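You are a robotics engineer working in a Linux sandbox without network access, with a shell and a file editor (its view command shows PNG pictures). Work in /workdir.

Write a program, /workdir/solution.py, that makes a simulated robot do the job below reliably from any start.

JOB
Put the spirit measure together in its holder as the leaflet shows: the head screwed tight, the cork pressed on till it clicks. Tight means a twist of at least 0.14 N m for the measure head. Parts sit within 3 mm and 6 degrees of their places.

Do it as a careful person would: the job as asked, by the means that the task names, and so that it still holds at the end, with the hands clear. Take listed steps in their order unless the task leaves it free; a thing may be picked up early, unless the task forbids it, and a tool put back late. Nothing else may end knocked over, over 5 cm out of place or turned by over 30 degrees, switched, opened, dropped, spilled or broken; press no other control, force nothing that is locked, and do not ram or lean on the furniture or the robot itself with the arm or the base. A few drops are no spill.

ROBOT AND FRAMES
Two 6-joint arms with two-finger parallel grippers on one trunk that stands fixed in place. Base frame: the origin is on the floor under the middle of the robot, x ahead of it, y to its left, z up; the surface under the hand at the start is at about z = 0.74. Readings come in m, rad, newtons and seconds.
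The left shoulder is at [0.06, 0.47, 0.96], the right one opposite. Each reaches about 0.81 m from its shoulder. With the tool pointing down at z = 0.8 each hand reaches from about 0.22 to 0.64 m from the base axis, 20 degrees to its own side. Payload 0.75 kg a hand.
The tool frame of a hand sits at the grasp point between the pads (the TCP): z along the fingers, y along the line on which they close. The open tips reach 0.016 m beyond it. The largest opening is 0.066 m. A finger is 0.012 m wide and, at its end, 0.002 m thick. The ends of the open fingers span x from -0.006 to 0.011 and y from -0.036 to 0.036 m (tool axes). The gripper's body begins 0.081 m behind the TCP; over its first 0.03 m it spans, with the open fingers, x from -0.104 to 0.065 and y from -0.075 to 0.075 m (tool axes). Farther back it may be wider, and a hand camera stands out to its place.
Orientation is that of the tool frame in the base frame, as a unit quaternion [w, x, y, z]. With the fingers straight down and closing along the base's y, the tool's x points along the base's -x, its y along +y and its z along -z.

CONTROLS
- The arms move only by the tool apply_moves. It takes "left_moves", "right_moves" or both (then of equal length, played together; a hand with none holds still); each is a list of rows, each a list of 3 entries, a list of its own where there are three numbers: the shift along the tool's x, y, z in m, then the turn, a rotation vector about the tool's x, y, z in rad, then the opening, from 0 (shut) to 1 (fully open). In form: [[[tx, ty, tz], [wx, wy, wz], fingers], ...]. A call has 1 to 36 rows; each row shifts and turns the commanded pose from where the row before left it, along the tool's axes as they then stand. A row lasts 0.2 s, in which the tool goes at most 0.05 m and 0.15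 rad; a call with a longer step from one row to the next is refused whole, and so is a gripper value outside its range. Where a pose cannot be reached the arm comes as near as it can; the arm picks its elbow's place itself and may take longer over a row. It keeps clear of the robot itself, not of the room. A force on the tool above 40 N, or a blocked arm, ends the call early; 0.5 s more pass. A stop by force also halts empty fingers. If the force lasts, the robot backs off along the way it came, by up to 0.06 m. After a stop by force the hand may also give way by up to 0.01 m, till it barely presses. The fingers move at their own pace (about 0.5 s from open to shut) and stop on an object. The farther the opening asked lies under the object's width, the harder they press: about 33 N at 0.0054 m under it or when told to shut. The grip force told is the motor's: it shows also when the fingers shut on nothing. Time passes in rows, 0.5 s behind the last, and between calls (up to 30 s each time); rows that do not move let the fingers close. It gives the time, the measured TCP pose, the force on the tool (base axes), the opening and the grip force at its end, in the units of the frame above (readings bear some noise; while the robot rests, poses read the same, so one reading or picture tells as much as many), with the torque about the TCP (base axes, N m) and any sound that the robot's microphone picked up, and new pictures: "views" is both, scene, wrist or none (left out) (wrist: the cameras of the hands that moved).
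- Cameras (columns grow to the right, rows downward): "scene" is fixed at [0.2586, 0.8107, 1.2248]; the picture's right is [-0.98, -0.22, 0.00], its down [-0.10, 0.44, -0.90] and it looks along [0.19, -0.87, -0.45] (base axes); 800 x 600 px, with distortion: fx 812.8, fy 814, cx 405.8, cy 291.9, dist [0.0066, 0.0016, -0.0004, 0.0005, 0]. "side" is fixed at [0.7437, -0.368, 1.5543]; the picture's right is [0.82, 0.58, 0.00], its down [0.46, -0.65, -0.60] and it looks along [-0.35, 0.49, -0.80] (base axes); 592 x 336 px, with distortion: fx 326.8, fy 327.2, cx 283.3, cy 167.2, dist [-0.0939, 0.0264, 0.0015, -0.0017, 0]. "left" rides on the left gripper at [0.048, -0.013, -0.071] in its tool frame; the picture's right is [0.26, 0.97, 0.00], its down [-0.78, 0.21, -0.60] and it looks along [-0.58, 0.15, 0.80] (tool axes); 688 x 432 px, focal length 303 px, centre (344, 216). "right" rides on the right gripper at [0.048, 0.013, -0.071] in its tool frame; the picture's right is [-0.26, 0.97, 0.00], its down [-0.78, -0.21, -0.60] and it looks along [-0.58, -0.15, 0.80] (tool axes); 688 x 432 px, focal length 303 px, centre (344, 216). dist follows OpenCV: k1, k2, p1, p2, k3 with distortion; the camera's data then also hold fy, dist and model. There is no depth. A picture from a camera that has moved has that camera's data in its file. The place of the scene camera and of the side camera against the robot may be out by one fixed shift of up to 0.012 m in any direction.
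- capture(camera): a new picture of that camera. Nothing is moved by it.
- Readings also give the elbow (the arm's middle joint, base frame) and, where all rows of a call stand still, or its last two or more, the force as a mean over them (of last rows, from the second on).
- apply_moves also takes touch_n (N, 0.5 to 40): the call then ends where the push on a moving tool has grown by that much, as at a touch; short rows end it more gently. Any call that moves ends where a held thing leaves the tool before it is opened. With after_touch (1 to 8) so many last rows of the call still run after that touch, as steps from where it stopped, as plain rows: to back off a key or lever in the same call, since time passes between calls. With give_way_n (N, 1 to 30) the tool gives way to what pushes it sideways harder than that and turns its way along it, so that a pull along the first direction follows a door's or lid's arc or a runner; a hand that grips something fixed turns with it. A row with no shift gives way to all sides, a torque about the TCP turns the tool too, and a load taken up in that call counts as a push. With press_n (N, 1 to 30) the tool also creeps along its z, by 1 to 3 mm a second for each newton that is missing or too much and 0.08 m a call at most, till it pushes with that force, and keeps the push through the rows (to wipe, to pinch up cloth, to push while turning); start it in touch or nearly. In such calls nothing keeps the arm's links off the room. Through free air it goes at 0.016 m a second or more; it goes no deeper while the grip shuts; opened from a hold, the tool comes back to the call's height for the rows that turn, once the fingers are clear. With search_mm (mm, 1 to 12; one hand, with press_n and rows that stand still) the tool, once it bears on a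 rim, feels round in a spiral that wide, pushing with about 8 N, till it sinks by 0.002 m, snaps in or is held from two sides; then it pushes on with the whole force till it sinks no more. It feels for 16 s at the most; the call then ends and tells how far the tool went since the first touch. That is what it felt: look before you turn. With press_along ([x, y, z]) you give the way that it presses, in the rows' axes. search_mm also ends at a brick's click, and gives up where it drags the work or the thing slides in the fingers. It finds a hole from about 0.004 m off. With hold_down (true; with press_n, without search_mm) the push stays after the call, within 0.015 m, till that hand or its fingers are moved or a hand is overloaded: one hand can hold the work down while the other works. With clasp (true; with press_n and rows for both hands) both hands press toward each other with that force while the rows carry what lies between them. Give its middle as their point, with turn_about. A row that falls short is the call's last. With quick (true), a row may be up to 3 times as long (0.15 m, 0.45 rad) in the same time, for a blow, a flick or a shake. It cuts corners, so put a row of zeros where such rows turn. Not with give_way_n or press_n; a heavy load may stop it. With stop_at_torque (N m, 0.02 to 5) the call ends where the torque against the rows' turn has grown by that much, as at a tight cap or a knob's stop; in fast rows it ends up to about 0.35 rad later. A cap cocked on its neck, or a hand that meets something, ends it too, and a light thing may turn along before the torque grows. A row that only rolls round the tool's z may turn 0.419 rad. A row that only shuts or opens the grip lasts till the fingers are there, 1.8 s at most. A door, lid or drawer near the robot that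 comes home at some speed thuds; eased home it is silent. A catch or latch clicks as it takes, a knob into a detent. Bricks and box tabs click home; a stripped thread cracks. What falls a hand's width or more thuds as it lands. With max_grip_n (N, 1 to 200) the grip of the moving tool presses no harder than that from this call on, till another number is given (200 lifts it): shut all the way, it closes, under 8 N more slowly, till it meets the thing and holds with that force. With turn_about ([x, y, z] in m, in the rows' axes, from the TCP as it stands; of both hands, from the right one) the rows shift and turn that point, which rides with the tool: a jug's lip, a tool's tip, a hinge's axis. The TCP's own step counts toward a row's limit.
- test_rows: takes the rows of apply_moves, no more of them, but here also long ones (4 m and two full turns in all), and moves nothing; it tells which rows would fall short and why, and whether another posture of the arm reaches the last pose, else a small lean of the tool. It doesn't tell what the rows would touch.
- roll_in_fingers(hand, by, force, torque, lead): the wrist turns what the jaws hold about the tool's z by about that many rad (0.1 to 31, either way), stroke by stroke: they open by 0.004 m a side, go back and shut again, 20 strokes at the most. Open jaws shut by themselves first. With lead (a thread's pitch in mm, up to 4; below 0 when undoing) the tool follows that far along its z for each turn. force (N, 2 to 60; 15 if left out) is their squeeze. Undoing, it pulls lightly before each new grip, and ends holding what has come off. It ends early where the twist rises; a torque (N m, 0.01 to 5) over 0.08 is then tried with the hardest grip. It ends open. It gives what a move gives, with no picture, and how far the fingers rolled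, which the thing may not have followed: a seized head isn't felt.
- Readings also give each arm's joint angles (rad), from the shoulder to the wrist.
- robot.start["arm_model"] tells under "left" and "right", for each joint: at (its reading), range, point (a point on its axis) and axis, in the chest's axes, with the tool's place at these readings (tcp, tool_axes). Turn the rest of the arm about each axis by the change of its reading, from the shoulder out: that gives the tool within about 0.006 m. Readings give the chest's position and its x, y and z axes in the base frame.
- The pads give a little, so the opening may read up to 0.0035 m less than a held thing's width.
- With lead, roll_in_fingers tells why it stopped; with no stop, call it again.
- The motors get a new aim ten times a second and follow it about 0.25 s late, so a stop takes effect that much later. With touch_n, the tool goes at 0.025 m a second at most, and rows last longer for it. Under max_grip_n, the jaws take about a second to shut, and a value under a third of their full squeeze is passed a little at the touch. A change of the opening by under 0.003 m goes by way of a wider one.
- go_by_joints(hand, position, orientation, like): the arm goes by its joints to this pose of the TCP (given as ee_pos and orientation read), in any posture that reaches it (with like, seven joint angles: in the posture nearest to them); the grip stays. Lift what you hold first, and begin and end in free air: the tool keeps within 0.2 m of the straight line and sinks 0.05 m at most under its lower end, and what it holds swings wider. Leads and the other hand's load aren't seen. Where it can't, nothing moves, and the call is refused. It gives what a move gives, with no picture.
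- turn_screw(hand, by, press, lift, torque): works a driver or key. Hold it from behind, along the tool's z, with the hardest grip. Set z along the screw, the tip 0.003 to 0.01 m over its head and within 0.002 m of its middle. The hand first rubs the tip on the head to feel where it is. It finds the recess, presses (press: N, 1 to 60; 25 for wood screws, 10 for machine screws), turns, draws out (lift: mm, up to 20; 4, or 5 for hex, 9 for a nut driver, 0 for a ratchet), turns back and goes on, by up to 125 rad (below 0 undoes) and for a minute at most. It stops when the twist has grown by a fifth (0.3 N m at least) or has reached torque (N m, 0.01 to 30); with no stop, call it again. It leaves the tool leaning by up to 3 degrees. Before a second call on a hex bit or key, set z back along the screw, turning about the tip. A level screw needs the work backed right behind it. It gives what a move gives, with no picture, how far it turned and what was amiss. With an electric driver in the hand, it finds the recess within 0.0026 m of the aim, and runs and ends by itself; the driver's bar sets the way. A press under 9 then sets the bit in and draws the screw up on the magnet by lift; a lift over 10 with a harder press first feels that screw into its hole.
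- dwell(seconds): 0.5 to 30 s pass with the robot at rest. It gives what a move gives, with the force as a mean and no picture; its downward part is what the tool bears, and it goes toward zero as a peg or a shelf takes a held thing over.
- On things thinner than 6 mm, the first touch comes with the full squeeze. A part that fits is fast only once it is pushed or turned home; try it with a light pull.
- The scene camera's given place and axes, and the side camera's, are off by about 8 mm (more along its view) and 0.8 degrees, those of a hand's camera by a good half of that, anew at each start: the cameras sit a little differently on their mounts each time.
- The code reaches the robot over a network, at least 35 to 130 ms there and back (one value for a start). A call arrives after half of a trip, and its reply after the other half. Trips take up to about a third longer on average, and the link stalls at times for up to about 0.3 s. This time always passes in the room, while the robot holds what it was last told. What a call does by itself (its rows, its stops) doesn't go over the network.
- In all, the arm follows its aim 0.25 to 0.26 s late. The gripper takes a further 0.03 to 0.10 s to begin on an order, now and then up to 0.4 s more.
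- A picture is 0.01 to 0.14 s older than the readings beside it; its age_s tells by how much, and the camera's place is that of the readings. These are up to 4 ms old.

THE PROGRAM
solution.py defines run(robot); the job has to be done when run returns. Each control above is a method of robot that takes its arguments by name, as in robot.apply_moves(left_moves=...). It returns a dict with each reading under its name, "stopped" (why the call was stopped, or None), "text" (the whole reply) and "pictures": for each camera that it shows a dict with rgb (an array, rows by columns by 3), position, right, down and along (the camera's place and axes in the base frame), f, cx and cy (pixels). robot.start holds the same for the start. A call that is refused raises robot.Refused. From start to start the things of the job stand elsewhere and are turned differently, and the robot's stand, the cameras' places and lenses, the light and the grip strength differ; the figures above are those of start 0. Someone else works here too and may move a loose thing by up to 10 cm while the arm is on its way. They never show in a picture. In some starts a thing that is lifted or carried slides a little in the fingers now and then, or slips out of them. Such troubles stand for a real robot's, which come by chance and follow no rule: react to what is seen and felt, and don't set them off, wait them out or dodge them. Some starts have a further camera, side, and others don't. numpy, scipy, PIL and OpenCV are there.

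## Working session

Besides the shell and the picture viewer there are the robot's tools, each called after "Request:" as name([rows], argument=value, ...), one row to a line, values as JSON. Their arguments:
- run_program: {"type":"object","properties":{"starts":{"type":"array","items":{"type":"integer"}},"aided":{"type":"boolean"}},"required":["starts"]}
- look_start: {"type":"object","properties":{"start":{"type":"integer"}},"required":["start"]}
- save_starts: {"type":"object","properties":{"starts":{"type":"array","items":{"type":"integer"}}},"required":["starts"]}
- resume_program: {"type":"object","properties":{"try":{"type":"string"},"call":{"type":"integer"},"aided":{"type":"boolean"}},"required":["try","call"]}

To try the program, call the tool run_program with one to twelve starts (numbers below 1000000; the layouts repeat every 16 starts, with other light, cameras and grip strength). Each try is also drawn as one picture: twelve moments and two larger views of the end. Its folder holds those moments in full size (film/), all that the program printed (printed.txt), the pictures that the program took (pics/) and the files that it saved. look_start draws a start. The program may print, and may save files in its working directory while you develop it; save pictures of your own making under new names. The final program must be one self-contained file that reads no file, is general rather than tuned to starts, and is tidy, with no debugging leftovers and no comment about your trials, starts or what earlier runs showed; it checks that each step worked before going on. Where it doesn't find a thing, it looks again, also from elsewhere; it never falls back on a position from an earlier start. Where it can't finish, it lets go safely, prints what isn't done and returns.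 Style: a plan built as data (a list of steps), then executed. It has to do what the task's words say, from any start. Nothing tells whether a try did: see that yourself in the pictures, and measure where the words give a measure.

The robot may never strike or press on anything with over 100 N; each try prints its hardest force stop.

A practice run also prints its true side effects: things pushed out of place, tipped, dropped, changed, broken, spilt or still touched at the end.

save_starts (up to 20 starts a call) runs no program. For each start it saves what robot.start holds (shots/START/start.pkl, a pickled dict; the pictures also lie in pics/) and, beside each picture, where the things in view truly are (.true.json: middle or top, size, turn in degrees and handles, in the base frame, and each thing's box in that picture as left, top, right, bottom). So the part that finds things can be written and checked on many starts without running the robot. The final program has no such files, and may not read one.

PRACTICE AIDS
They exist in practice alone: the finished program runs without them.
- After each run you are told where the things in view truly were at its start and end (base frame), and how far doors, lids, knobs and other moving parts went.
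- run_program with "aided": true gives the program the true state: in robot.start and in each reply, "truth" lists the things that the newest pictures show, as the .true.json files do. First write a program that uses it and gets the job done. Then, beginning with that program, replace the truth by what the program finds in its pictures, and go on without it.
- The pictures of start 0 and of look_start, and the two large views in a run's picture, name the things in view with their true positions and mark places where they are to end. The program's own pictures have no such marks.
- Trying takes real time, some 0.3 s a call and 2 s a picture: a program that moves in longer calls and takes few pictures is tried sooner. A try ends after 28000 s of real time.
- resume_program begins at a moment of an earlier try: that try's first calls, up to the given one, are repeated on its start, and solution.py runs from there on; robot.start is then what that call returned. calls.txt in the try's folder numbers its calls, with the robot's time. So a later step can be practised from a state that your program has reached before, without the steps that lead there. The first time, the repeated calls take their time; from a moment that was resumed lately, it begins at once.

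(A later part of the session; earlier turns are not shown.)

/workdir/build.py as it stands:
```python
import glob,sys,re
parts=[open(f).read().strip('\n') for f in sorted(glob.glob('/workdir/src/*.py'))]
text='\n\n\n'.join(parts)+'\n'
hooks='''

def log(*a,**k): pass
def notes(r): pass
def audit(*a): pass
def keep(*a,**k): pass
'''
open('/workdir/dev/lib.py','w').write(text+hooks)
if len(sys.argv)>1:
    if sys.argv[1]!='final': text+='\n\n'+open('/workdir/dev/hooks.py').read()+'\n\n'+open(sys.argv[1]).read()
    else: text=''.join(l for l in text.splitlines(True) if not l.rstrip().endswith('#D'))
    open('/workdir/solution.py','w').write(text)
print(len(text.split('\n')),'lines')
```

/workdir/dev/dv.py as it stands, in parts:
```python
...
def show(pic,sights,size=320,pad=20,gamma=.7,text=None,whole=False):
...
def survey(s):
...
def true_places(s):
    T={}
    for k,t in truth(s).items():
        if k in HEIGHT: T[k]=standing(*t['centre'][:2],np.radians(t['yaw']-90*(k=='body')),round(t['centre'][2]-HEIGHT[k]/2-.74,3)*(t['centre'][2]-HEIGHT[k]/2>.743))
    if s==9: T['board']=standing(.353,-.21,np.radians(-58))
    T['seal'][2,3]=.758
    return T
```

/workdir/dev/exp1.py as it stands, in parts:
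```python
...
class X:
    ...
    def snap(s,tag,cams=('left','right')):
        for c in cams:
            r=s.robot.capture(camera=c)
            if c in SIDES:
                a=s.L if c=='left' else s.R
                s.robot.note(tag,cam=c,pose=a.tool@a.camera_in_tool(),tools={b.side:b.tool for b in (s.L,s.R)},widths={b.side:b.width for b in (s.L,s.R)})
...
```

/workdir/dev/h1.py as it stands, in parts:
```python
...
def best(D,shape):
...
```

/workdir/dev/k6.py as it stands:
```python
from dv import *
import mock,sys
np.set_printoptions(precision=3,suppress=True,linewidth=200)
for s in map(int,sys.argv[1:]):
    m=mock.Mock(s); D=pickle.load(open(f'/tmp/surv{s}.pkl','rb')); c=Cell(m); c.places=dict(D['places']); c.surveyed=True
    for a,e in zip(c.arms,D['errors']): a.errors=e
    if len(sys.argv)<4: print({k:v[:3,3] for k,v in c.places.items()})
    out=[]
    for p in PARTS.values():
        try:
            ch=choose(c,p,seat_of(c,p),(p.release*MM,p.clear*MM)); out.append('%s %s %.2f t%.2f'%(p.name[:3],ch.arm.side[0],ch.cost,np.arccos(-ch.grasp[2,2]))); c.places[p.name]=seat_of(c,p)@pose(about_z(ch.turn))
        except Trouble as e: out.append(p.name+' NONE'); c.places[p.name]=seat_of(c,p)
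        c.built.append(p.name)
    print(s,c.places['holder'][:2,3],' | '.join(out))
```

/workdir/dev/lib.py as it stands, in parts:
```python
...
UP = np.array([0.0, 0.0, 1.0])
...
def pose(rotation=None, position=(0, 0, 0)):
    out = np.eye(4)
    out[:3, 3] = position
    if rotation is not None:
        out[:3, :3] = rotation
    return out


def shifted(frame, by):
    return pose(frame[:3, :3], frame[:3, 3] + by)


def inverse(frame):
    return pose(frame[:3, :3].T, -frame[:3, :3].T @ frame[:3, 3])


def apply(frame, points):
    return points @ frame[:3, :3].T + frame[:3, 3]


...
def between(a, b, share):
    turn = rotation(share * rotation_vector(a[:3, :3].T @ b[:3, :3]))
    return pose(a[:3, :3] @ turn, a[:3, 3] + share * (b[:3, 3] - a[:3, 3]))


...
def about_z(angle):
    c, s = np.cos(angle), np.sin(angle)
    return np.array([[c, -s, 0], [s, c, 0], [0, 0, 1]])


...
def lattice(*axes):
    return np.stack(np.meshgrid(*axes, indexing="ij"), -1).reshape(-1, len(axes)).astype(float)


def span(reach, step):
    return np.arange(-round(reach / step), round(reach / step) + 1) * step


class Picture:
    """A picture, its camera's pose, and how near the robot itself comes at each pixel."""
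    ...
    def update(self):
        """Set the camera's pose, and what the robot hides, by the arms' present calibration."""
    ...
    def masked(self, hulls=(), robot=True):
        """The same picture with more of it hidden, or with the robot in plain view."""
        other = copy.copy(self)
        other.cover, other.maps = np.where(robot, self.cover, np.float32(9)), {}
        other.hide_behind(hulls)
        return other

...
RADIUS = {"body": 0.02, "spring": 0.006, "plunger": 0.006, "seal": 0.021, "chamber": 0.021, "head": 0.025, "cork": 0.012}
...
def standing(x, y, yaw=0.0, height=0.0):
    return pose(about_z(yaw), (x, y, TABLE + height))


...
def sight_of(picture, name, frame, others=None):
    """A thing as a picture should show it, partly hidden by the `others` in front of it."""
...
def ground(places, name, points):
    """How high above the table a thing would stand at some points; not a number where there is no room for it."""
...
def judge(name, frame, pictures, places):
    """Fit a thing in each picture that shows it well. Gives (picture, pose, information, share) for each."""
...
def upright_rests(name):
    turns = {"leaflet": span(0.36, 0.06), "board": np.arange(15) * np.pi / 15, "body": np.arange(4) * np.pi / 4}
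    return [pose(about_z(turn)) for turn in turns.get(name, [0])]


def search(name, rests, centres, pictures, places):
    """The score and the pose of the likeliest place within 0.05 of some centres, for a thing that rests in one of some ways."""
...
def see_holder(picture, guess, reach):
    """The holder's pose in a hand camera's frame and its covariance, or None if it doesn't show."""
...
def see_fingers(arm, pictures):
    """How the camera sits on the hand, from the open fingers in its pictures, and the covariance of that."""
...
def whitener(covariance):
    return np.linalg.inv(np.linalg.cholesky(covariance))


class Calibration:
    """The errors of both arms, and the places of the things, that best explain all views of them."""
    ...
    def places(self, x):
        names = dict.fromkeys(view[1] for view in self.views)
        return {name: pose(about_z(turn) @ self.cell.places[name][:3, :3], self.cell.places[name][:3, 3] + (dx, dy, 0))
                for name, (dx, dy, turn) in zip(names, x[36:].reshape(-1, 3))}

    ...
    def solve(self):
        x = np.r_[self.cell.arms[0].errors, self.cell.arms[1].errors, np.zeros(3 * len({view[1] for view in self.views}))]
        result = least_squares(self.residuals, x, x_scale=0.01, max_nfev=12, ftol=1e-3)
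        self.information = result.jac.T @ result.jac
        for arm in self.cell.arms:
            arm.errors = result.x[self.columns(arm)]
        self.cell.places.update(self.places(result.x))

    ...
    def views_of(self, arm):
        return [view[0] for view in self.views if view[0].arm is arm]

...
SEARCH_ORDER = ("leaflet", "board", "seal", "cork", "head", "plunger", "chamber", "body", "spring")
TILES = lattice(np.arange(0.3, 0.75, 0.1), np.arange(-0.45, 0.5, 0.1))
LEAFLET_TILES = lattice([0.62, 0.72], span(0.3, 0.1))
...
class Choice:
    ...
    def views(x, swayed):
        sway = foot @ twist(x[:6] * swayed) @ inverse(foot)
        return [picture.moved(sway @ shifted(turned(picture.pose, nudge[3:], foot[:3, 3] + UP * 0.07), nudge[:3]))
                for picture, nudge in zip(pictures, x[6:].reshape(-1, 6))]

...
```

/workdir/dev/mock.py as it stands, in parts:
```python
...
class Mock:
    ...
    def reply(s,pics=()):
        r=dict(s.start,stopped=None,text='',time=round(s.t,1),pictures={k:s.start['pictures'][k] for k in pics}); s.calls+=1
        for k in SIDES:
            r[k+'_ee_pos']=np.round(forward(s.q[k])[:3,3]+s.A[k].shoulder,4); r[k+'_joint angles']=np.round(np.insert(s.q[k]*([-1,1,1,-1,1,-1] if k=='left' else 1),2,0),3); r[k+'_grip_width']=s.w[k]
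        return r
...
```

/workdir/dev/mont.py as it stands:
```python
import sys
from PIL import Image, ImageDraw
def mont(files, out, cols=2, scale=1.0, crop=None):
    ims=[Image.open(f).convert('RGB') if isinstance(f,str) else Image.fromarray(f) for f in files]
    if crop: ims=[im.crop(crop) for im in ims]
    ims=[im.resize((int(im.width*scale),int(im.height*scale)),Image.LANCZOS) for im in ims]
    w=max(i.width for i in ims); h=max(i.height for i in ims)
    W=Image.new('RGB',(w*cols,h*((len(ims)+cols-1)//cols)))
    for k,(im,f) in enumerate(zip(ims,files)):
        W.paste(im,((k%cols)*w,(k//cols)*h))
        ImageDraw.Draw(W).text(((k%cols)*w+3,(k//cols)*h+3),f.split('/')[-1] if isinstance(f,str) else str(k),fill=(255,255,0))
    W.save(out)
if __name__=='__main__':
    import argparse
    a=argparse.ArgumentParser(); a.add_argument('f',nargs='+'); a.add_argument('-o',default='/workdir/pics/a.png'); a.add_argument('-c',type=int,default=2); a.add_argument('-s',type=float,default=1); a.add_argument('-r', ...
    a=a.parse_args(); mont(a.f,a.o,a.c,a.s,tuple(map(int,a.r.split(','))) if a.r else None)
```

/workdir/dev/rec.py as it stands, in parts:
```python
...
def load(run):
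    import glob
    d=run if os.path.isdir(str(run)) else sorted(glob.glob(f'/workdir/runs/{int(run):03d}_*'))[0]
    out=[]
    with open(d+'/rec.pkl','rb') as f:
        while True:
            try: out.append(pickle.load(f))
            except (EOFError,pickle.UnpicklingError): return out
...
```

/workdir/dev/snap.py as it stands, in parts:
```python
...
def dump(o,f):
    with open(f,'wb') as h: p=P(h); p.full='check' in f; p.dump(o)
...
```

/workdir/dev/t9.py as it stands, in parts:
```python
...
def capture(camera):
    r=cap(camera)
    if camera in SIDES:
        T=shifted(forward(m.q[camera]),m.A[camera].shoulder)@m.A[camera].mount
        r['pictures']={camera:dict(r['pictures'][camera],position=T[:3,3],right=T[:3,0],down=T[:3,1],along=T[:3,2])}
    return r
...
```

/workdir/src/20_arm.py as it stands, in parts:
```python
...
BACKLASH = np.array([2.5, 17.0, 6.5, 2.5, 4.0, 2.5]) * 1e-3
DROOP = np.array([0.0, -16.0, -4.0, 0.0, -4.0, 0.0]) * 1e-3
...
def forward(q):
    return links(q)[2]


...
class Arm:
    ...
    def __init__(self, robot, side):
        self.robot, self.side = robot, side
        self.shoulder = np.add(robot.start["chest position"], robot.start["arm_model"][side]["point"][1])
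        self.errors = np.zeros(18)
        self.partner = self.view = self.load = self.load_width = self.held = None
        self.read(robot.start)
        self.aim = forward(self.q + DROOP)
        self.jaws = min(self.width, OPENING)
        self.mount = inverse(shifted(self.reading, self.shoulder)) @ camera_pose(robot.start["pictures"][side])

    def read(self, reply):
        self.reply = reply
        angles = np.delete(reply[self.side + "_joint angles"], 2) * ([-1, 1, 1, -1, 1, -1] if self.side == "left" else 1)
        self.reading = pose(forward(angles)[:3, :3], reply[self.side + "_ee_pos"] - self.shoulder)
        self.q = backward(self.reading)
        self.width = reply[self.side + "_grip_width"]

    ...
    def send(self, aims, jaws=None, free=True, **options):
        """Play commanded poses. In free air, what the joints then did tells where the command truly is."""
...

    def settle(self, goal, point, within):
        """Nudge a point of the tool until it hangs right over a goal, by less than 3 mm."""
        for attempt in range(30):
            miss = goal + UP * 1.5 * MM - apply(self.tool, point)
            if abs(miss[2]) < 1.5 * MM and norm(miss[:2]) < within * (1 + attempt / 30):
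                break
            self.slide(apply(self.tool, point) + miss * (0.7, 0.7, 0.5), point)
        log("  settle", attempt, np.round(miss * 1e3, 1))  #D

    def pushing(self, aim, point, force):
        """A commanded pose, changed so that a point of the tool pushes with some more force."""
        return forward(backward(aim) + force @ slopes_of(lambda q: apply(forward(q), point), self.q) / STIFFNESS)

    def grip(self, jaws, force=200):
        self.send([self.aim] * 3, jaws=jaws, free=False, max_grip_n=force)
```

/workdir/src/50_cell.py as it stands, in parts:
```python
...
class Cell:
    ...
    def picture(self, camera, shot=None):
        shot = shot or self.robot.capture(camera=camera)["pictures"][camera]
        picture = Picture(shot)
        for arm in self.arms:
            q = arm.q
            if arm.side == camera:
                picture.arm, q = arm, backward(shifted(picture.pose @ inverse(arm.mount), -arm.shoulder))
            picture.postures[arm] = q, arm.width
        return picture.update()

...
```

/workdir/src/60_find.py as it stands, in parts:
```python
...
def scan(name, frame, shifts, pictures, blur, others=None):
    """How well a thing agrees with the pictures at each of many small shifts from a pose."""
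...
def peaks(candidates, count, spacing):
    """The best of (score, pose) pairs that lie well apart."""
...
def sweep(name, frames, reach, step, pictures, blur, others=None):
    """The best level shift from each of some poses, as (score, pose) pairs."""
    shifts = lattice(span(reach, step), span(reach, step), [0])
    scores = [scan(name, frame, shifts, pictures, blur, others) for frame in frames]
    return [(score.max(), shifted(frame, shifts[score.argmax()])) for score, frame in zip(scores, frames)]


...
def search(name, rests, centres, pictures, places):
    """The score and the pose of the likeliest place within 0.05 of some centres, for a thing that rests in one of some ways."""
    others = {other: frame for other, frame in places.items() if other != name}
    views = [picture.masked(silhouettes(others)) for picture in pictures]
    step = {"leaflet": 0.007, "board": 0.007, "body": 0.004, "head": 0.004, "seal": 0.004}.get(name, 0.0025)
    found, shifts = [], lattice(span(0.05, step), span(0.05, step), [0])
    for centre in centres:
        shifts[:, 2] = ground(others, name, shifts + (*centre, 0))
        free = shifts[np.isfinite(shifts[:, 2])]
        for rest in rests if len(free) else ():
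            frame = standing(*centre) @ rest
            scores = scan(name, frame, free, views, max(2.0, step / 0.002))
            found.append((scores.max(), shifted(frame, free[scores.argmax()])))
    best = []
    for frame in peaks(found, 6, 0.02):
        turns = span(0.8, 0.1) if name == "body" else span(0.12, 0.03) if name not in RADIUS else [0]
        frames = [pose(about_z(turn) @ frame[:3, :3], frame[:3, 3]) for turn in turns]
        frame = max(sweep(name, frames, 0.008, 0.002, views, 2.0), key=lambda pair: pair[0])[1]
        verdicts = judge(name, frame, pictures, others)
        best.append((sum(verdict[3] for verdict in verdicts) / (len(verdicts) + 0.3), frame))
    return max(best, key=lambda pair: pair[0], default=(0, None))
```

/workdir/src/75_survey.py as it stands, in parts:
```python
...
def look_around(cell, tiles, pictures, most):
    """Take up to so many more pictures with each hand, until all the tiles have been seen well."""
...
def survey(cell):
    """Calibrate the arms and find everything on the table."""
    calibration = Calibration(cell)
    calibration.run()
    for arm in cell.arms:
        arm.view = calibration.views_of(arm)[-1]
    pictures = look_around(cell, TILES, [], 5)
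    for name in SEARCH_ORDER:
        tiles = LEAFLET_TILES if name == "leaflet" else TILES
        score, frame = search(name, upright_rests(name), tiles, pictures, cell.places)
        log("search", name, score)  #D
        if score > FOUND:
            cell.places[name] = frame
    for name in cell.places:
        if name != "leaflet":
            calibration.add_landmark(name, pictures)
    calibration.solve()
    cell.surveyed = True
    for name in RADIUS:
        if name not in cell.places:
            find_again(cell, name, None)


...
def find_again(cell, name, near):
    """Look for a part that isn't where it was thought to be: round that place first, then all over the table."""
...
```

```bash
cd /workdir; python build.py >/dev/null; cd dev; ls /tmp/surv*.pkl | wc -l; python k6.py 9 14; python - <<'E'
import rec
L=rec.load('../runs/022_start34')
for n,kw,r in L:
    if isinstance(r,dict) and 'heard' in r.get('text',''):
        print([k for k in r.keys()]); print(r.get('heard')); print([l for l in r['text'].split('\n') if 'heard' in l]); break
E
cat ../shots/9/pics/*scene.true.json | python -c "
import json,sys
d=json.load(sys.stdin); d=d['things'] if isinstance(d,dict) else d
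for t in d: print(t['name'],t.get('centre'),t.get('yaw'),t.get('tilt'))"
```

```text
16
{'holder': array([0.483, 0.033, 0.74 ]), 'leaflet': array([ 0.655, -0.063,  0.74 ]), 'board': array([ 0.359, -0.208,  0.74 ]), 'seal': array([ 0.391, -0.259,  0.758]), 'cork': array([ 0.549, -0.108,  0.74 ]), 'head': array([0.515, 0.364, 0.74 ]), 'plunger': array([ 0.542, -0.05 ,  0.74 ]), 'chamber': array([0.322, 0.314, 0.74 ]), 'body': array([0.374, 0.147, 0.74 ]), 'spring': array([0.508, 0.389, 0.74 ])}
9 [0.483 0.033] bod l 0.10 t0.35 | spring NONE | plu r 0.26 t0.60 | sea r 0.31 t0.60 | cha l 0.37 t0.48 | hea l 0.65 t0.35 | cor r 0.70 t0.60
{'holder': array([ 0.475, -0.118,  0.74 ]), 'leaflet': array([ 0.666, -0.137,  0.74 ]), 'board': array([ 0.539, -0.324,  0.74 ]), 'seal': array([ 0.526, -0.385,  0.758]), 'cork': array([ 0.61, -0.14,  0.74]), 'head': array([0.677, 0.146, 0.74 ]), 'plunger': array([ 0.472, -0.123,  0.748]), 'chamber': array([0.431, 0.14 , 0.74 ]), 'body': array([ 0.561, -0.018,  0.74 ]), 'spring': array([ 0.529, -0.105,  0.74 ])}
14 [ 0.475 -0.118] bod r 0.33 t0.60 | spring NONE | plunger NONE | sea r 0.18 t0.10 | cha l 0.84 t0.85 | hea l 1.67 t0.85 | cor r 0.79 t0.48
['stopped', 'text', 'time', 'left_ee_pos', 'left_orientation', 'left_contact_force', 'left_moment', 'left_grip_width', 'left_grip_force', 'left_joint angles', 'left_elbow', 'right_ee_pos', 'right_orientation', 'right_contact_force', 'right_moment', 'right_grip_width', 'right_grip_force', 'right_joint angles', 'right_elbow', "right joints allow a turn about the tool's z of", 'chest position', 'chest axes', 'heard', 'truth', 'pictures']
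snap
['heard: snap']
measure body [0.371, 0.145, 0.787] 24.0 0
measure spring [0.372, -0.177, 0.759] 157.0 0
brass plunger [0.538, -0.054, 0.763] 91.0 0
red seal [0.385, -0.262, 0.76] -58.0 0
clear chamber [0.32, 0.312, 0.758] 153.0 0
measure head [0.515, 0.362, 0.765] 163.0 0
tapered cork [0.545, -0.113, 0.752] -95.0 0
blue tasting glass [0.53, -0.97, 0.77] -90.0 0
```

Request:
look_start(start=9)

```text
time: 0.0
left_ee_pos: [0.3685, 0.271, 0.9847]
left_orientation: [-0.003, 0.001, 1.0, 0.003]
left_contact_force: [0.7, 0.0, -0.1]
left_moment: [0.0, 0.0, -0.01]
left_grip_width: 0.066
left_grip_force: 0.0
left_joint angles: [0.574, 0.061, 0.0, 1.749, 0.0, 1.34, 0.571]
left_elbow: [0.1249, 0.428, 1.2561]
right_ee_pos: [0.3593, -0.678, 1.0585]
right_orientation: [-0.015, 0.001, 1.0, 0.009]
right_contact_force: [-0.8, -0.4, 0.1]
right_moment: [0.0, -0.02, 0.02]
right_grip_width: 0.066
right_grip_force: 0.1
right_joint angles: [-0.607, 0.04, 0.0, 1.529, -0.002, 1.609, -0.606]
right_elbow: [0.119, -0.5109, 1.257]
chest position: [0.0, -0.0001, 0.9599]
chest axes: [[1.0, 0.0, 0.0], [0.0, 1.0, 0.0], [0.0, 0.0, 1.0]]
pictures: runs/023_start9/pics/000_scene.png, runs/023_start9/pics/000_right.png, runs/023_start9/pics/000_left.png, runs/023_start9/pics/000_side.png
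```

View /workdir/runs/023_start9/pics/000_scene.png

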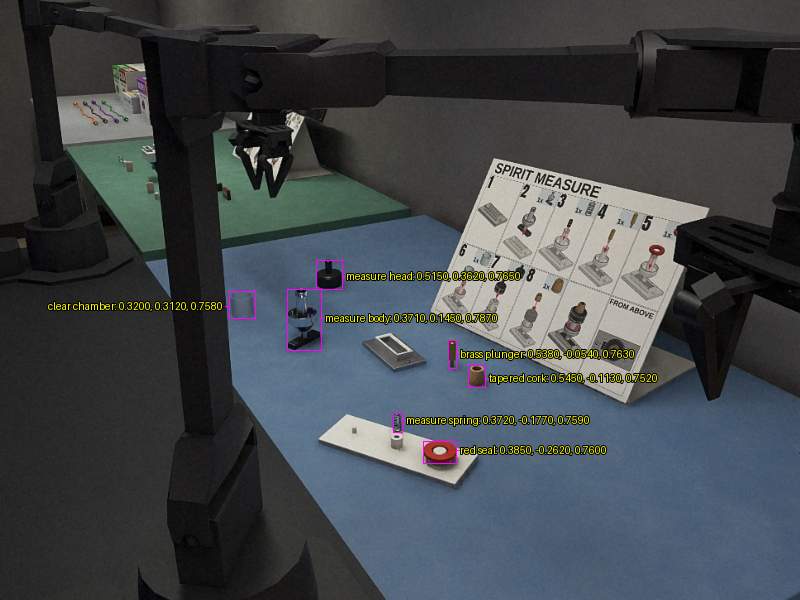

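```bash
cd /workdir; ls -la /tmp/surv9.pkl /tmp/surv14.pkl; ls -d runs/*start9 runs/*start14; ls dev; grep -l surv dev/*.py
```

```text
-rw-r--r-- 1 agent agent 2907 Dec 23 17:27 /tmp/surv14.pkl
-rw-r--r-- 1 agent agent 2829 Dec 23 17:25 /tmp/surv9.pkl
runs/002_start14
runs/011_start14
runs/011_start9
runs/023_start9
__pycache__
arm0.py
ba.py
ba1.pkl
ba2.py
base.py
cal.py
cal0.pkl
dv.py
exp1.py
fing1.py
fing2.py
fr2.py
fric.py
grip1.py
h1.py
h2.py
h3.py
hold1.pkl
hold1.py
hold2.pkl
hold2.py
hooks.py
ident.py
j1.py
j2.py
j3.py
j4.py
j5.py
j6.py
j7.py
k1.py
k2.py
k3.py
k4.py
k5.py
k6.py
kf.py
kin.py
kinfit.pkl
kinfit.py
kinfit2.py
kk.py
lg.sh
lib.py
mock.py
mont.py
mount0.pkl
obs1.pkl
parts1.py
parts2.py
plat.py
plot.py
pos0.pkl
r1.py
r2.py
r3.py
rec.py
rect.py
regauge.py
snap.py
snaps.py
t1.py
t2.py
t3.py
t4.py
t5.py
t6.py
t7.py
t8.py
t9.py
tail1.py
tail2.py
tail3.py
tail4.py
tail5.py
v1.py
v2.py
v3.py
v4.py
v5.py
v6.py
vis0.py
vote.py
dev/dv.py
dev/k6.py
dev/lib.py
dev/t4.py
dev/t5.py
dev/t6.py
dev/t7.py
dev/t8.py
dev/t9.py
dev/tail5.py
```

```bash
cd /workdir/dev; cat dv.py; for f in t5 t6 t7 t8; do echo "--- $f"; cat $f.py; done; ls /tmp/*.pkl | head -60; ls ../runs/011_start9
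```

```text
"""dev drawing helpers"""
from lib import *
from mont import mont
import pickle,json,glob,time
np.set_printoptions(precision=4,suppress=True,linewidth=200)
def show(pic,sights,size=320,pad=20,gamma=.7,text=None,whole=False):
    U=[s.trace(2.5).pixels for s in sights]; A=np.vstack(U+[np.zeros((0,2))]); h,w=pic.cover.shape
    if not len(A) or whole: A=np.array([[0,0],[w,h]])
    lo=np.maximum(A.min(0)-pad,0).astype(int); hi=np.minimum(A.max(0)+pad,[w,h]).astype(int); zoom=size/max(hi-lo)
    im=cv2.resize((255*(pic.image[lo[1]:hi[1],lo[0]:hi[0]]/255)**gamma).astype(np.uint8),None,fx=zoom,fy=zoom,interpolation=cv2.INTER_CUBIC)
    for k,u in enumerate(U):
        for p in (u-lo+.5)*zoom-.5: cv2.circle(im,(int(p[0]*16),int(p[1]*16)),12,[(0,255,0),(255,0,255),(255,255,0),(0,255,255)][k%4],-1,cv2.LINE_AA,4)
    if text: cv2.putText(im,text,(22,12),0,.42,(255,255,255))
    return im
def shot(s): return pickle.load(open(f'/workdir/shots/{s}/start.pkl','rb'))
def truth(s):
    d={}
    for f in glob.glob(f'/workdir/shots/{s%16}/pics/*.true.json'):
        for t in json.load(open(f))['things']: d[t['name'].split()[-1]]=t
    return d
import rec
class Still:
    class Refused(Exception): pass
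    def __init__(s,start): s.start=start
def rundir(s,runs=(11,12)):
    return [d for r in runs for d in glob.glob(f'/workdir/runs/{r:03d}_start{s}')][0]
def survey(s):
    L=rec.load(rundir(s)); c=Cell(Still(rec.unpack(L[0][2]))); x=[k['x'] for n,k,r in L if n=='note'][0]
    for i,a in enumerate(c.arms): a.errors=x[18*i:18*i+18]
    c.places['holder']=standing(*x[36:]); P=[]
    for n,k,r in L:
        if n=='apply_moves':
            for a in c.arms: a.read(r)
        if n=='capture': P.append(c.picture(k['camera'],rec.unpack(r)['pictures'][k['camera']]))
    return c,P
HEIGHT=dict(body=.094,spring=.022,plunger=.046,seal=.005,chamber=.036,head=.051,cork=.024,board=.023)
def true_places(s):
    T={}
    for k,t in truth(s).items():
        if k in HEIGHT: T[k]=standing(*t['centre'][:2],np.radians(t['yaw']-90*(k=='body')),round(t['centre'][2]-HEIGHT[k]/2-.74,3)*(t['centre'][2]-HEIGHT[k]/2>.743))
    if s==9: T['board']=standing(.353,-.21,np.radians(-58))
    T['seal'][2,3]=.758
    return T
--- t5
from dv import *
O=pickle.load(open('obs1.pkl','rb'))
PROBE=dict(body=[(0,5),(15,50),(0,80)],spring=[(0,6),(0,11),(0,16),(3,11)],plunger=[(0,18),(0,30),(0,40),(3,30)],seal=[(15.5,5)],chamber=[(12,10),(12,25)],head=[(15,10),(15,20)],cork=[(9,6),(9,14)],board=[(25,8)],holder=[(22,8)])
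R={k:[] for k in PROBE}; TB=[]; ims=[]
for s in range(16):
    c,P=survey(s); D=O[s]; done=set()
    for i,side,q,n,F,I,sh,d,np_ in D['obs']:
        if sh<.35 or i<10: continue
        p=P[i]; G=lattice(np.arange(.25,.65,.02),span(.45,.02),[.74]); S=apply(inverse(p.pose),G); S=S[p.shows(S)]; tb=np.median(sample(p.image,p.pixels(S)),0)
        pts=np.array([[r*np.cos(a),r*np.sin(a),z] for r,z in PROBE[n] for a in np.arange(8)*np.pi/4])*MM
        col=np.median(sample(p.image,p.pixels(apply(F,pts))),0); R[n].append(np.log((col+4)/(tb+4))); TB.append(tb)
        if s in(4,9) and n not in done: done.add(n); ims.append(show(p,[Sight(p,SHAPES[n],F)],170,10,text=f'{sh:.2f}'))
print('table',np.percentile(TB,[2,50,98],axis=0))
for n,v in R.items():
    v=np.array(v); f=np.c_[v.mean(1),v[:,0]-v[:,2],v[:,1]-(v[:,0]+v[:,2])/2]; print(n,len(v),np.percentile(f,[3,50,97],axis=0).T.round(2).tolist())
mont(ims,'../pics/a.png',9)
--- t6
from dv import *
import sys,lib
def align(A,B):
    a,b=A.mean(0),B.mean(0); th=np.arctan2(np.cross(np.c_[A-a,0*A[:,0]],np.c_[B-b,0*B[:,0]])[:,2].sum(),((A-a)*(B-b)).sum()); return (A-a)@about_z(th)[:2,:2].T+b-B,a-b
OUT={}
for s in map(int,sys.argv[1:]):
    c,P=survey(s); T=true_places(s); t0=time.time(); C=Calibration(c)
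    for p in P[:12]:
        seen=see_holder(p,c.places['holder'],.01); C.views.append((p,'holder',seen[0],whitener(seen[1])))
    for a in c.arms: C.fingers[a]=see_fingers(a,[v.masked(robot=False) for v in C.views_of(a)[-4:]])
    C.solve(); [p.update() for p in P]; Q=[P[2],P[8]]+P[12:20]; out=[]
    for n in SEARCH_ORDER:
        sc,F=search(n,upright_rests(n),LEAFLET_TILES if n=='leaflet' else TILES,Q,c.places); c.places[n]=F; out.append(f'{n[:3]}{sc*100:.0f}')
    N=[n for n in RADIUS if not(n=='body' and s in(3,8))]
    def rep():
        d,o=align(np.array([c.places[n][:2,3] for n in N]),np.array([T[n][:2,3] for n in N])); return f'{(np.linalg.norm(d,axis=1)*1e3).round(1)} off {(o*1e3).round()}'
    r0=rep()
    for n in c.places:
        if n!='leaflet': C.add_landmark(n,Q)
    C.solve(); [p.update() for p in P]
    print(s,' '.join(out),r0,'->',rep(),'%.0fs'%(time.time()-t0),flush=True)
    OUT[s]=dict(places=c.places,errors=[a.errors for a in c.arms],depth=[(n,norm(seen[:3,3])/norm((inverse(p.pose)@c.places[n])[:3,3])) for p,n,seen,w in C.views])
    pickle.dump(OUT[s],open(f'/tmp/surv{s}.pkl','wb'))
--- t7
from dv import *
c,P=survey(8); T=true_places(8); P=P[12:20]+[P[2],P[8]]
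n='head'
for cen in ((.5,.45),(.461,.415),(.5,.35)):
  G=lattice(span(.05,.0025),span(.05,.0025),[0]); F=standing(*cen)
  for i,p in enumerate(P):
    s=scan(n,F,G,[p],2.)
    if s.max()>0: print(cen,i,s.max().round(2),G[s.argmax()]+F[:3,3])
  s=scan(n,F,G,P,2.); print('all',s.max().round(2),G[s.argmax()]+F[:3,3])
print(ground(dict(c.places),'head',np.array([[.461,.415,.74]])))
--- t8
from dv import *
import sys
for s in map(int,sys.argv[1:]):
    c=Cell(Still(shot(s))); D=pickle.load(open(f'/tmp/surv{s}.pkl','rb')); c.places=dict(D['places']); c.surveyed=True; t0=time.time(); out=[]
    if s==9: c.places['spring']=shifted(true_places(9)['spring'],[.005,.003,0])
    for a,e in zip(c.arms,D['errors']): a.errors=e
    for n,p in PARTS.items():
        ch=choose_fitting(c,p)
        if ch: 
            tl=np.arccos(-ch.grasp[2,2]); out.append(f'{n[:3]} {ch.arm.side[0]} {ch.cost:.2f} t{tl:.2f}')
        else: out.append(f'{n[:3]} NONE')
        c.places[n]=seat_of(c,p); c.built.append(n)
    print(s,' | '.join(out),'%.0fs'%(time.time()-t0),flush=True)
/tmp/rec.pkl
/tmp/surv0.pkl
/tmp/surv1.pkl
/tmp/surv10.pkl
/tmp/surv11.pkl
/tmp/surv12.pkl
/tmp/surv13.pkl
/tmp/surv14.pkl
/tmp/surv15.pkl
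/tmp/surv2.pkl
/tmp/surv3.pkl
/tmp/surv4.pkl
/tmp/surv5.pkl
/tmp/surv6.pkl
/tmp/surv7.pkl
/tmp/surv8.pkl
/tmp/surv9.pkl
calls.txt
film
film.png
pics
printed.txt
rec.pkl
solution.py
```

```bash
cd /workdir/dev; cat > s1.py <<'E'
from dv import *
import sys,lib
s=9
c,P=survey(s); T=true_places(s); C=Calibration(c)
for p in P[:12]:
    seen=see_holder(p,c.places['holder'],.01); C.views.append((p,'holder',seen[0],whitener(seen[1])))
for a in c.arms: C.fingers[a]=see_fingers(a,[v.masked(robot=False) for v in C.views_of(a)[-4:]])
C.solve(); [p.update() for p in P]; Q=[P[2],P[8]]+P[12:20]
for n in SEARCH_ORDER:
    sc,F=search(n,upright_rests(n),LEAFLET_TILES if n=='leaflet' else TILES,Q,c.places); c.places[n]=F; print(n,round(sc,2),F[:3,3],T[n][:3,3] if n in T else '')
F=shifted(T['spring'],c.places['seal'][:3,3]*(1,1,0)-T['seal'][:3,3]*(1,1,0)); print(F[:3,3],ground({k:v for k,v in c.places.items() if k!='spring'},'spring',F[None,:3,3]), apply(inverse(c.places['board']),F[:3,3]))
V=judge('spring',F,Q,c.places); print([round(v[3],2) for v in V])
W=judge('spring',c.places['spring'],Q,c.places); print([round(v[3],2) for v in W])
mont([show(p,[sight_of(p,'spring',f)],200,25,text='%.2f'%sh) for p,f,_,sh in V+W],'../pics/a.png',5)
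import snap; snap.dump(dict(c=c,Q=Q,F=F),'/tmp/s9.pkl')
E
python s1.py; grep -h "search spring" ../runs/02[0-2]*/log.txt | paste -sd' '
```

```text
leaflet 0.68 [ 0.655 -0.063  0.74 ] 
board 0.74 [ 0.358 -0.208  0.74 ] [ 0.353 -0.21   0.74 ]
seal 0.52 [ 0.39  -0.26   0.758] [ 0.385 -0.262  0.758]
cork 0.59 [ 0.5475 -0.11    0.74  ] [ 0.545 -0.113  0.74 ]
head 0.54 [0.516 0.364 0.74 ] [0.515 0.362 0.74 ]
plunger 0.59 [ 0.5425 -0.05    0.74  ] [ 0.538 -0.054  0.74 ]
chamber 0.49 [0.3225 0.313  0.74  ] [0.32  0.312 0.74 ]
body 0.53 [0.374 0.148 0.74 ] [0.371 0.145 0.74 ]
spring 0.26 [ 0.3775 -0.1725  0.74  ] [ 0.372 -0.177  0.748]
[ 0.377 -0.175  0.748] [0.008] [ 0.0181 -0.0335  0.008 ]
[np.float64(0.33), np.float64(0.43)]
[np.float64(0.31), np.float64(0.29)]
search spring 0.5101103638793936 search spring 0.46422596133176386 search spring 0.47404819413235316 search spring 0.38988907486527724 search spring 0.45277393671458466 search spring 0.5030944188126193 search spring 0.46447448675022573 search spring 0.4299347696064404 search spring 0.41292856793497656 search spring 0.44949369418500656 search spring 0.42019113177056194 search spring 0.47776948166284944 search spring 0.46057412414224125 search spring 0.4837888423337554 search spring 0.496221487868186 search spring 0.3383843830245198 search spring 0.4124946271431854 search spring 0.45078712188104925
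```

View /workdir/pics/a.png

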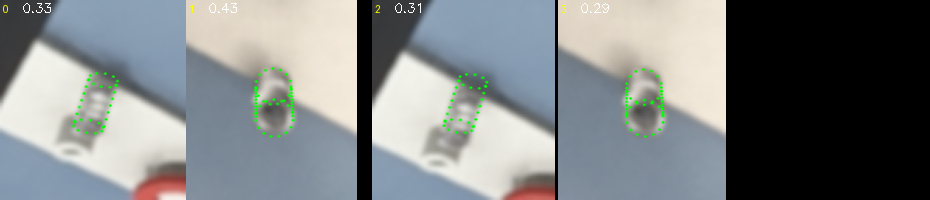

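```bash
cd /workdir; for d in runs/020_* runs/021_* runs/022_*; do echo "$(basename $d): $(grep -E '^(LOST|find again|BAD|PUT|STOP)' $d/log.txt | cut -c1-110 | paste -sd'|')"; done | cut -c1-600; grep -h "^  sight" runs/02[12]_*/log.txt | awk '{gsub(/[\[\]]/,""); if ($4*$4+$5*$5>16 || $3<0.4) print}' | paste -sd'|'
```

```text
020_start0: STOP right None ['right hand out of reach, approached as far as the arm can: row 4 (row 4: joint 6 at its end |STOP right None ['right hand out of reach, approached as far as the arm can: row 1 (row 1: joint 6 at its end |STOP right None ['right hand out of reach, approached as far as the arm can: row 1 (row 1: joint 6 at its end |STOP right None ['right hand out of reach, approached as far as the arm can: row 1 (row 1: joint 6 at its end |STOP right None ['right hand out of reach, approached as far as the arm can: row 1 (row 1: joint 6 at its end |STOP right None ['right hand out 
020_start10: STOP right None ['right hand out of reach, approached as far as the arm can: row 1 (row 1: the arm is stretche|STOP right None ['right hand out of reach, approached as far as the arm can: row 2 (row 2: joint 2 at its end |STOP right None ['right hand out of reach, approached as far as the arm can: row 1 (row 1: joint 2 at its end |STOP right None ['right hand out of reach, approached as far as the arm can: row 1 (row 1: joint 2 at its end |STOP right None ['right hand out of reach, approached as far as the arm can: row 1 (row 1: joint 2 at its end |STOP right None ['right hand out
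020_start2: STOP right None ['right hand out of reach, approached as far as the arm can: row 1 (row 1: the arm is stretche|STOP right None ['right hand out of reach, approached as far as the arm can: row 1 (row 1: the arm is stretche|STOP right None ['right hand out of reach, approached as far as the arm can: row 1 (row 1: the arm is stretche|STOP right None ['right hand out of reach, approached as far as the arm can: row 1 (row 1: the arm is stretche|STOP right None ['right hand out of reach, approached as far as the arm can: row 1 (row 1: the arm is stretche|STOP right None ['right hand out 
020_start5: STOP right stopped in row 1 (right hand): the held thing left the tool; the commanded pose is now the measured
021_start16: 
021_start18: 
021_start19: 
021_start21: STOP left stopped in row 2 (left hand): the force on the tool passed its limit at 40 N (the readings are from |STOP left stopped in row 2 (left hand): the force on the tool passed its limit at 40 N (the readings are from |LOST chamber|find again chamber [np.float64(0.1861446029411597), np.float64(0.2971922095839352)] [[-1.      0.      0.    ]|find again chamber [np.float64(0.2733942497534098), np.float64(0.34367812309721035)] [[ 1.     0.     0.   ]
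021_start23: 
021_start26: 
022_start32: STOP right stopped in row 1 (right hand): the held thing left the tool; the commanded pose is now the measured
022_start34: 
022_start35: 
022_start36: BAD GRIP the spring does not go in|PUT DOWN spring [ 0.3599 -0.0799  0.7399] [-0.0162 -0.0027]
022_start39: STOP left stopped in row 3 (left hand): the force on the tool passed its limit at 40 N (the readings are from |STOP left stopped in row 1 (left hand): the force on the tool passed its limit at 40 N (the readings are from |STOP left stopped in row 1 (left hand): the force on the tool passed its limit at 40 N (the readings are from |STOP left stopped in row 1 (left hand): the arm was blocked (hand on something outside); the commanded pose is|STOP left stopped in row 1 (left hand): the arm was blocked (hand on something outside); the commanded pose is|STOP left stopped in row 3 (left
022_start40: BAD GRIP the spring sits badly in the hand|PUT DOWN spring [0.36   0.1597 0.7395] [ 0.0044 -0.0073]
022_start42: 
022_start44: BAD GRIP the body does not go in|PUT DOWN body [0.3606 0.001  0.7407] [-0.0131 -0.0208]
  sight spring 0.39  0.5 -0.7 -0.4|  sight spring 0.39 0.4 0.5 0.1|  sight spring 0.56  1.5 -4.7 -0.1|  sight spring 0.3 -1.  -1.2 -0.1
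```

```bash
cd /workdir; python - <<'E'
import re
def sub(f,a,b,n=1):
    s=open(f).read(); assert s.count(a)>=1,(f,a); open(f,'w').write(s.replace(a,b) if n==0 else s.replace(a,b,n))
# ---- arm: sounds
sub('src/20_arm.py','''        self.partner = self.view = self.load = self.load_width = self.held = None
''','''        self.partner = self.view = self.load = self.load_width = self.held = None
        self.heard = ""
''')
sub('src/20_arm.py','''        self.reply = reply
        angles''','''        self.reply = reply
        self.heard += str(reply.get("heard", ""))
        angles''')
sub('src/50_cell.py','''        shot = shot or self.robot.capture(camera=camera)["pictures"][camera]
        picture = Picture(shot)
        for arm in self.arms:
            q = arm.q
''','''        reply = {} if shot else self.robot.capture(camera=camera)
        picture = Picture(shot or reply["pictures"][camera])
        for arm in self.arms:
            arm.heard += str(reply.get("heard", ""))
            q = arm.q
''')
s=open('src/20_arm.py').read()
i,j=s.index('    def settle('),s.index('    def pushing(')
open('src/20_arm.py','w').write(s[:i]+s[j:])
sub('src/20_arm.py','''    def grip(self, jaws, force=200):
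        self.send([self.aim] * 3, jaws=jaws, free=False, max_grip_n=force)''','''    def grip(self, jaws, force=200):
        self.send([self.aim] * 3, jaws=jaws, free=False, max_grip_n=force)

    def release(self, jaws):
        """Open the hand, and stop pushing."""
        self.load, slack = None, forward(self.q + DROOP + np.clip(self.lead, -BACKLASH, BACKLASH))
        self.send([between(self.aim, slack, 0.5), slack, slack], jaws=jaws, free=False, max_grip_n=200)''')
# ---- search: height at the board's edge
sub('src/60_find.py','''        frame = max(sweep(name, frames, 0.008, 0.002, views, 2.0), key=lambda pair: pair[0])[1]
        verdicts = judge(name, frame, pictures, others)
        best.append((sum(verdict[3] for verdict in verdicts) / (len(verdicts) + 0.3), frame))
''','''        swept = max(sweep(name, frames, 0.008, 0.002, views, 2.0), key=lambda pair: pair[0])[1]
        rise = np.diff(ground(others, name, np.array([frame[:3, 3], swept[:3, 3]])))[0]
        for frame in {0: swept, np.nan_to_num(rise): shifted(swept, UP * np.nan_to_num(rise))}.values():
            frame = sweep(name, [frame], 0.006 * (frame is not swept), 0.002, views, 2.0)[0][1]
            verdicts = judge(name, frame, pictures, others)
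            best.append((sum(verdict[3] for verdict in verdicts) / (len(verdicts) + 0.3), frame))
''')
E
sed -n '/^def search/,$p' src/60_find.py
```

```text
def search(name, rests, centres, pictures, places):
    """The score and the pose of the likeliest place within 0.05 of some centres, for a thing that rests in one of some ways."""
    others = {other: frame for other, frame in places.items() if other != name}
    views = [picture.masked(silhouettes(others)) for picture in pictures]
    step = {"leaflet": 0.007, "board": 0.007, "body": 0.004, "head": 0.004, "seal": 0.004}.get(name, 0.0025)
    found, shifts = [], lattice(span(0.05, step), span(0.05, step), [0])
    for centre in centres:
        shifts[:, 2] = ground(others, name, shifts + (*centre, 0))
        free = shifts[np.isfinite(shifts[:, 2])]
        for rest in rests if len(free) else ():
            frame = standing(*centre) @ rest
            scores = scan(name, frame, free, views, max(2.0, step / 0.002))
            found.append((scores.max(), shifted(frame, free[scores.argmax()])))
    best = []
    for frame in peaks(found, 6, 0.02):
        turns = span(0.8, 0.1) if name == "body" else span(0.12, 0.03) if name not in RADIUS else [0]
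        frames = [pose(about_z(turn) @ frame[:3, :3], frame[:3, 3]) for turn in turns]
        swept = max(sweep(name, frames, 0.008, 0.002, views, 2.0), key=lambda pair: pair[0])[1]
        rise = np.diff(ground(others, name, np.array([frame[:3, 3], swept[:3, 3]])))[0]
        for frame in {0: swept, np.nan_to_num(rise): shifted(swept, UP * np.nan_to_num(rise))}.values():
            frame = sweep(name, [frame], 0.006 * (frame is not swept), 0.002, views, 2.0)[0][1]
            verdicts = judge(name, frame, pictures, others)
            best.append((sum(verdict[3] for verdict in verdicts) / (len(verdicts) + 0.3), frame))
    return max(best, key=lambda pair: pair[0], default=(0, None))
```

```bash
cd /workdir; python - <<'E'
s=open('src/60_find.py').read()
i=s.index('    found, shifts = [], lattice(span(0.05')
s=s[:i]+'''    levels, shifts = {}, lattice(span(0.05, step), span(0.05, step), [0])
    for centre in centres:
        shifts[:, 2] = ground(others, name, shifts + (*centre, 0))
        for level in np.unique(shifts[np.isfinite(shifts[:, 2]), 2]):
            free = shifts[shifts[:, 2] == level]
            for rest in rests:
                frame = standing(*centre) @ rest
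                scores = scan(name, frame, free, views, max(2.0, step / 0.002))
                levels.setdefault(level, []).append((scores.max(), shifted(frame, free[scores.argmax()])))
    best = []
    for frame in [frame for level, found in levels.items() for frame in peaks(found, 2 if level else 6, 0.02)]:
        turns = span(0.8, 0.1) if name == "body" else span(0.12, 0.03) if name not in RADIUS else [0]
        frames = [pose(about_z(turn) @ frame[:3, :3], frame[:3, 3]) for turn in turns]
        frame = max(sweep(name, frames, 0.008, 0.002, views, 2.0), key=lambda pair: pair[0])[1]
        verdicts = judge(name, frame, pictures, others)
        best.append((sum(verdict[3] for verdict in verdicts) / (len(verdicts) + 0.3), frame))
    return max(best, key=lambda pair: pair[0], default=(0, None))
'''
open('src/60_find.py','w').write(s)
def sub(f,a,b):
    s=open(f).read(); assert s.count(a)==1,(f,a); open(f,'w').write(s.replace(a,b))
sub('src/75_survey.py','''    pictures = look_around(cell, TILES, [], 5)
''','''    pictures, doubtful = look_around(cell, TILES, [], 5), {}
''')
sub('src/75_survey.py','''            cell.places[name] = frame
    for name in cell.places:''','''            cell.places[name] = frame
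        elif name in RADIUS:
            doubtful[name] = None if frame is None else frame[:3, 3]
    for name in cell.places:''')
sub('src/75_survey.py','''    for name in RADIUS:
        if name not in cell.places:
            find_again(cell, name, None)
''','''    for name, near in doubtful.items():
        find_again(cell, name, near)
''')
E
python build.py; cd dev; (python t6.py 9 0 1 2 3 4 5 6 > /tmp/a.txt 2>&1 &  python t6.py 14 7 8 10 11 12 13 15 > /tmp/b.txt 2>&1; wait); cat /tmp/a.txt /tmp/b.txt
```

```text
1902 lines
9 lea68 boa74 sea52 cor59 hea54 plu59 cha49 bod53 spr35 [0.7 1.3 1.1 0.4 1.2 1.2 1.6] off [3. 3.] -> [0.6 1.6 1.  0.5 0.4 1.  1.2] off [3. 3.] 28s
0 lea70 boa63 sea67 cor73 hea63 plu61 cha60 bod56 spr52 [1.1 1.5 0.5 1.2 2.  0.5 1. ] off [ 0. -0.] -> [1.2 0.5 0.6 1.  1.2 0.5 0.8] off [ 4. -1.] 28s
1 lea65 boa61 sea56 cor68 hea58 plu64 cha61 bod56 spr52 [0.8 0.5 0.9 3.5 1.1 1.4 1.8] off [1. 4.] -> [1.1 1.2 0.7 4.  0.1 1.6 1.1] off [2. 7.] 31s
2 lea69 boa73 sea61 cor72 hea59 plu61 cha63 bod51 spr46 [0.8 1.1 0.6 1.6 2.  2.  1.3] off [-7.  2.] -> [0.6 0.4 1.  2.  0.7 1.4 1.3] off [-2.  3.] 29s
3 lea64 boa79 sea63 cor66 hea62 plu62 cha46 bod53 spr47 [1.4 1.3 2.  1.8 1.8 1.3] off [-8.  3.] -> [0.5 1.6 1.3 1.8 2.5 0.6] off [-5.  2.] 30s
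4 lea64 boa78 sea49 cor59 hea54 plu61 cha53 bod55 spr46 [0.9 0.6 0.9 1.9 0.4 1.5 1.7] off [-12.   3.] -> [0.5 0.5 1.1 0.7 0.3 0.1 0.6] off [-10.   3.] 33s
5 lea69 boa82 sea54 cor68 hea62 plu65 cha55 bod45 spr35 [0.6 0.3 0.9 3.1 1.8 0.9 2.1] off [-5. -1.] -> [1.1 0.8 0.5 2.2 1.2 0.8 0.9] off [-0. -0.] 29s
6 lea75 boa67 sea53 cor72 hea62 plu61 cha51 bod51 spr45 [1.7 0.5 1.7 0.6 2.5 1.  1.4] off [-8. -6.] -> [0.9 0.9 1.2 0.6 0.9 0.2 1.2] off [-6. -6.] 29s
14 lea61 boa80 sea58 cor70 hea55 plu41 cha56 bod50 spr44 [0.7 1.2 1.9 1.5 1.4 3.4 0.7] off [-9.  3.] -> [0.2 0.4 0.9 2.2 1.  1.9 0.6] off [-5.  1.] 29s
7 lea62 boa77 sea55 cor65 hea45 plu61 cha60 bod48 spr42 [0.8 2.5 1.6 1.5 3.6 7.  1.5] off [-5. -4.] -> [0.6 0.5 1.6 1.2 1.7 3.2 1.4] off [-0. -5.] 31s
8 lea65 boa52 sea50 cor69 hea46 plu57 cha55 bod57 spr49 [1.3 0.7 1.3 1.1 2.2 2.1] off [-3. -3.] -> [0.7 0.3 1.2 0.9 0.8 1.1] off [-0. -3.] 28s
10 lea58 boa83 sea60 cor42 hea64 plu60 cha52 bod56 spr46 [1.1 0.9 0.7 2.2 1.1 0.3 1. ] off [-2. -0.] -> [0.7 0.4 0.8 1.1 0.5 0.3 0.4] off [-1. -0.] 30s
11 lea62 boa72 sea56 cor71 hea54 plu60 cha59 bod50 spr41 [0.8 0.8 1.5 0.4 2.  1.6 0.3] off [-2. -1.] -> [0.4 0.5 0.5 1.2 0.6 0.9 0.9] off [-1. -2.] 29s
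12 lea65 boa68 sea55 cor65 hea61 plu41 cha52 bod50 spr49 [0.5 2.3 1.5 1.8 2.3 3.4 0.9] off [-7. -2.] -> [0.7 0.7 1.1 0.8 1.3 1.9 0.2] off [-4. -1.] 30s
13 lea63 boa60 sea51 cor70 hea56 plu50 cha57 bod49 spr37 [0.6 1.4 2.1 1.6 1.  0.5 1.4] off [-7. -2.] -> [0.4 1.8 2.1 0.8 1.1 1.3 0.5] off [-5. -1.] 30s
15 lea68 boa67 sea72 cor65 hea62 plu64 cha48 bod56 spr45 [0.4 1.  0.9 1.9 0.1 1.2 0.6] off [-7.  0.] -> [0.6 0.2 0.6 0.8 0.6 0.6 0.8] off [-4. -0.] 30s
```

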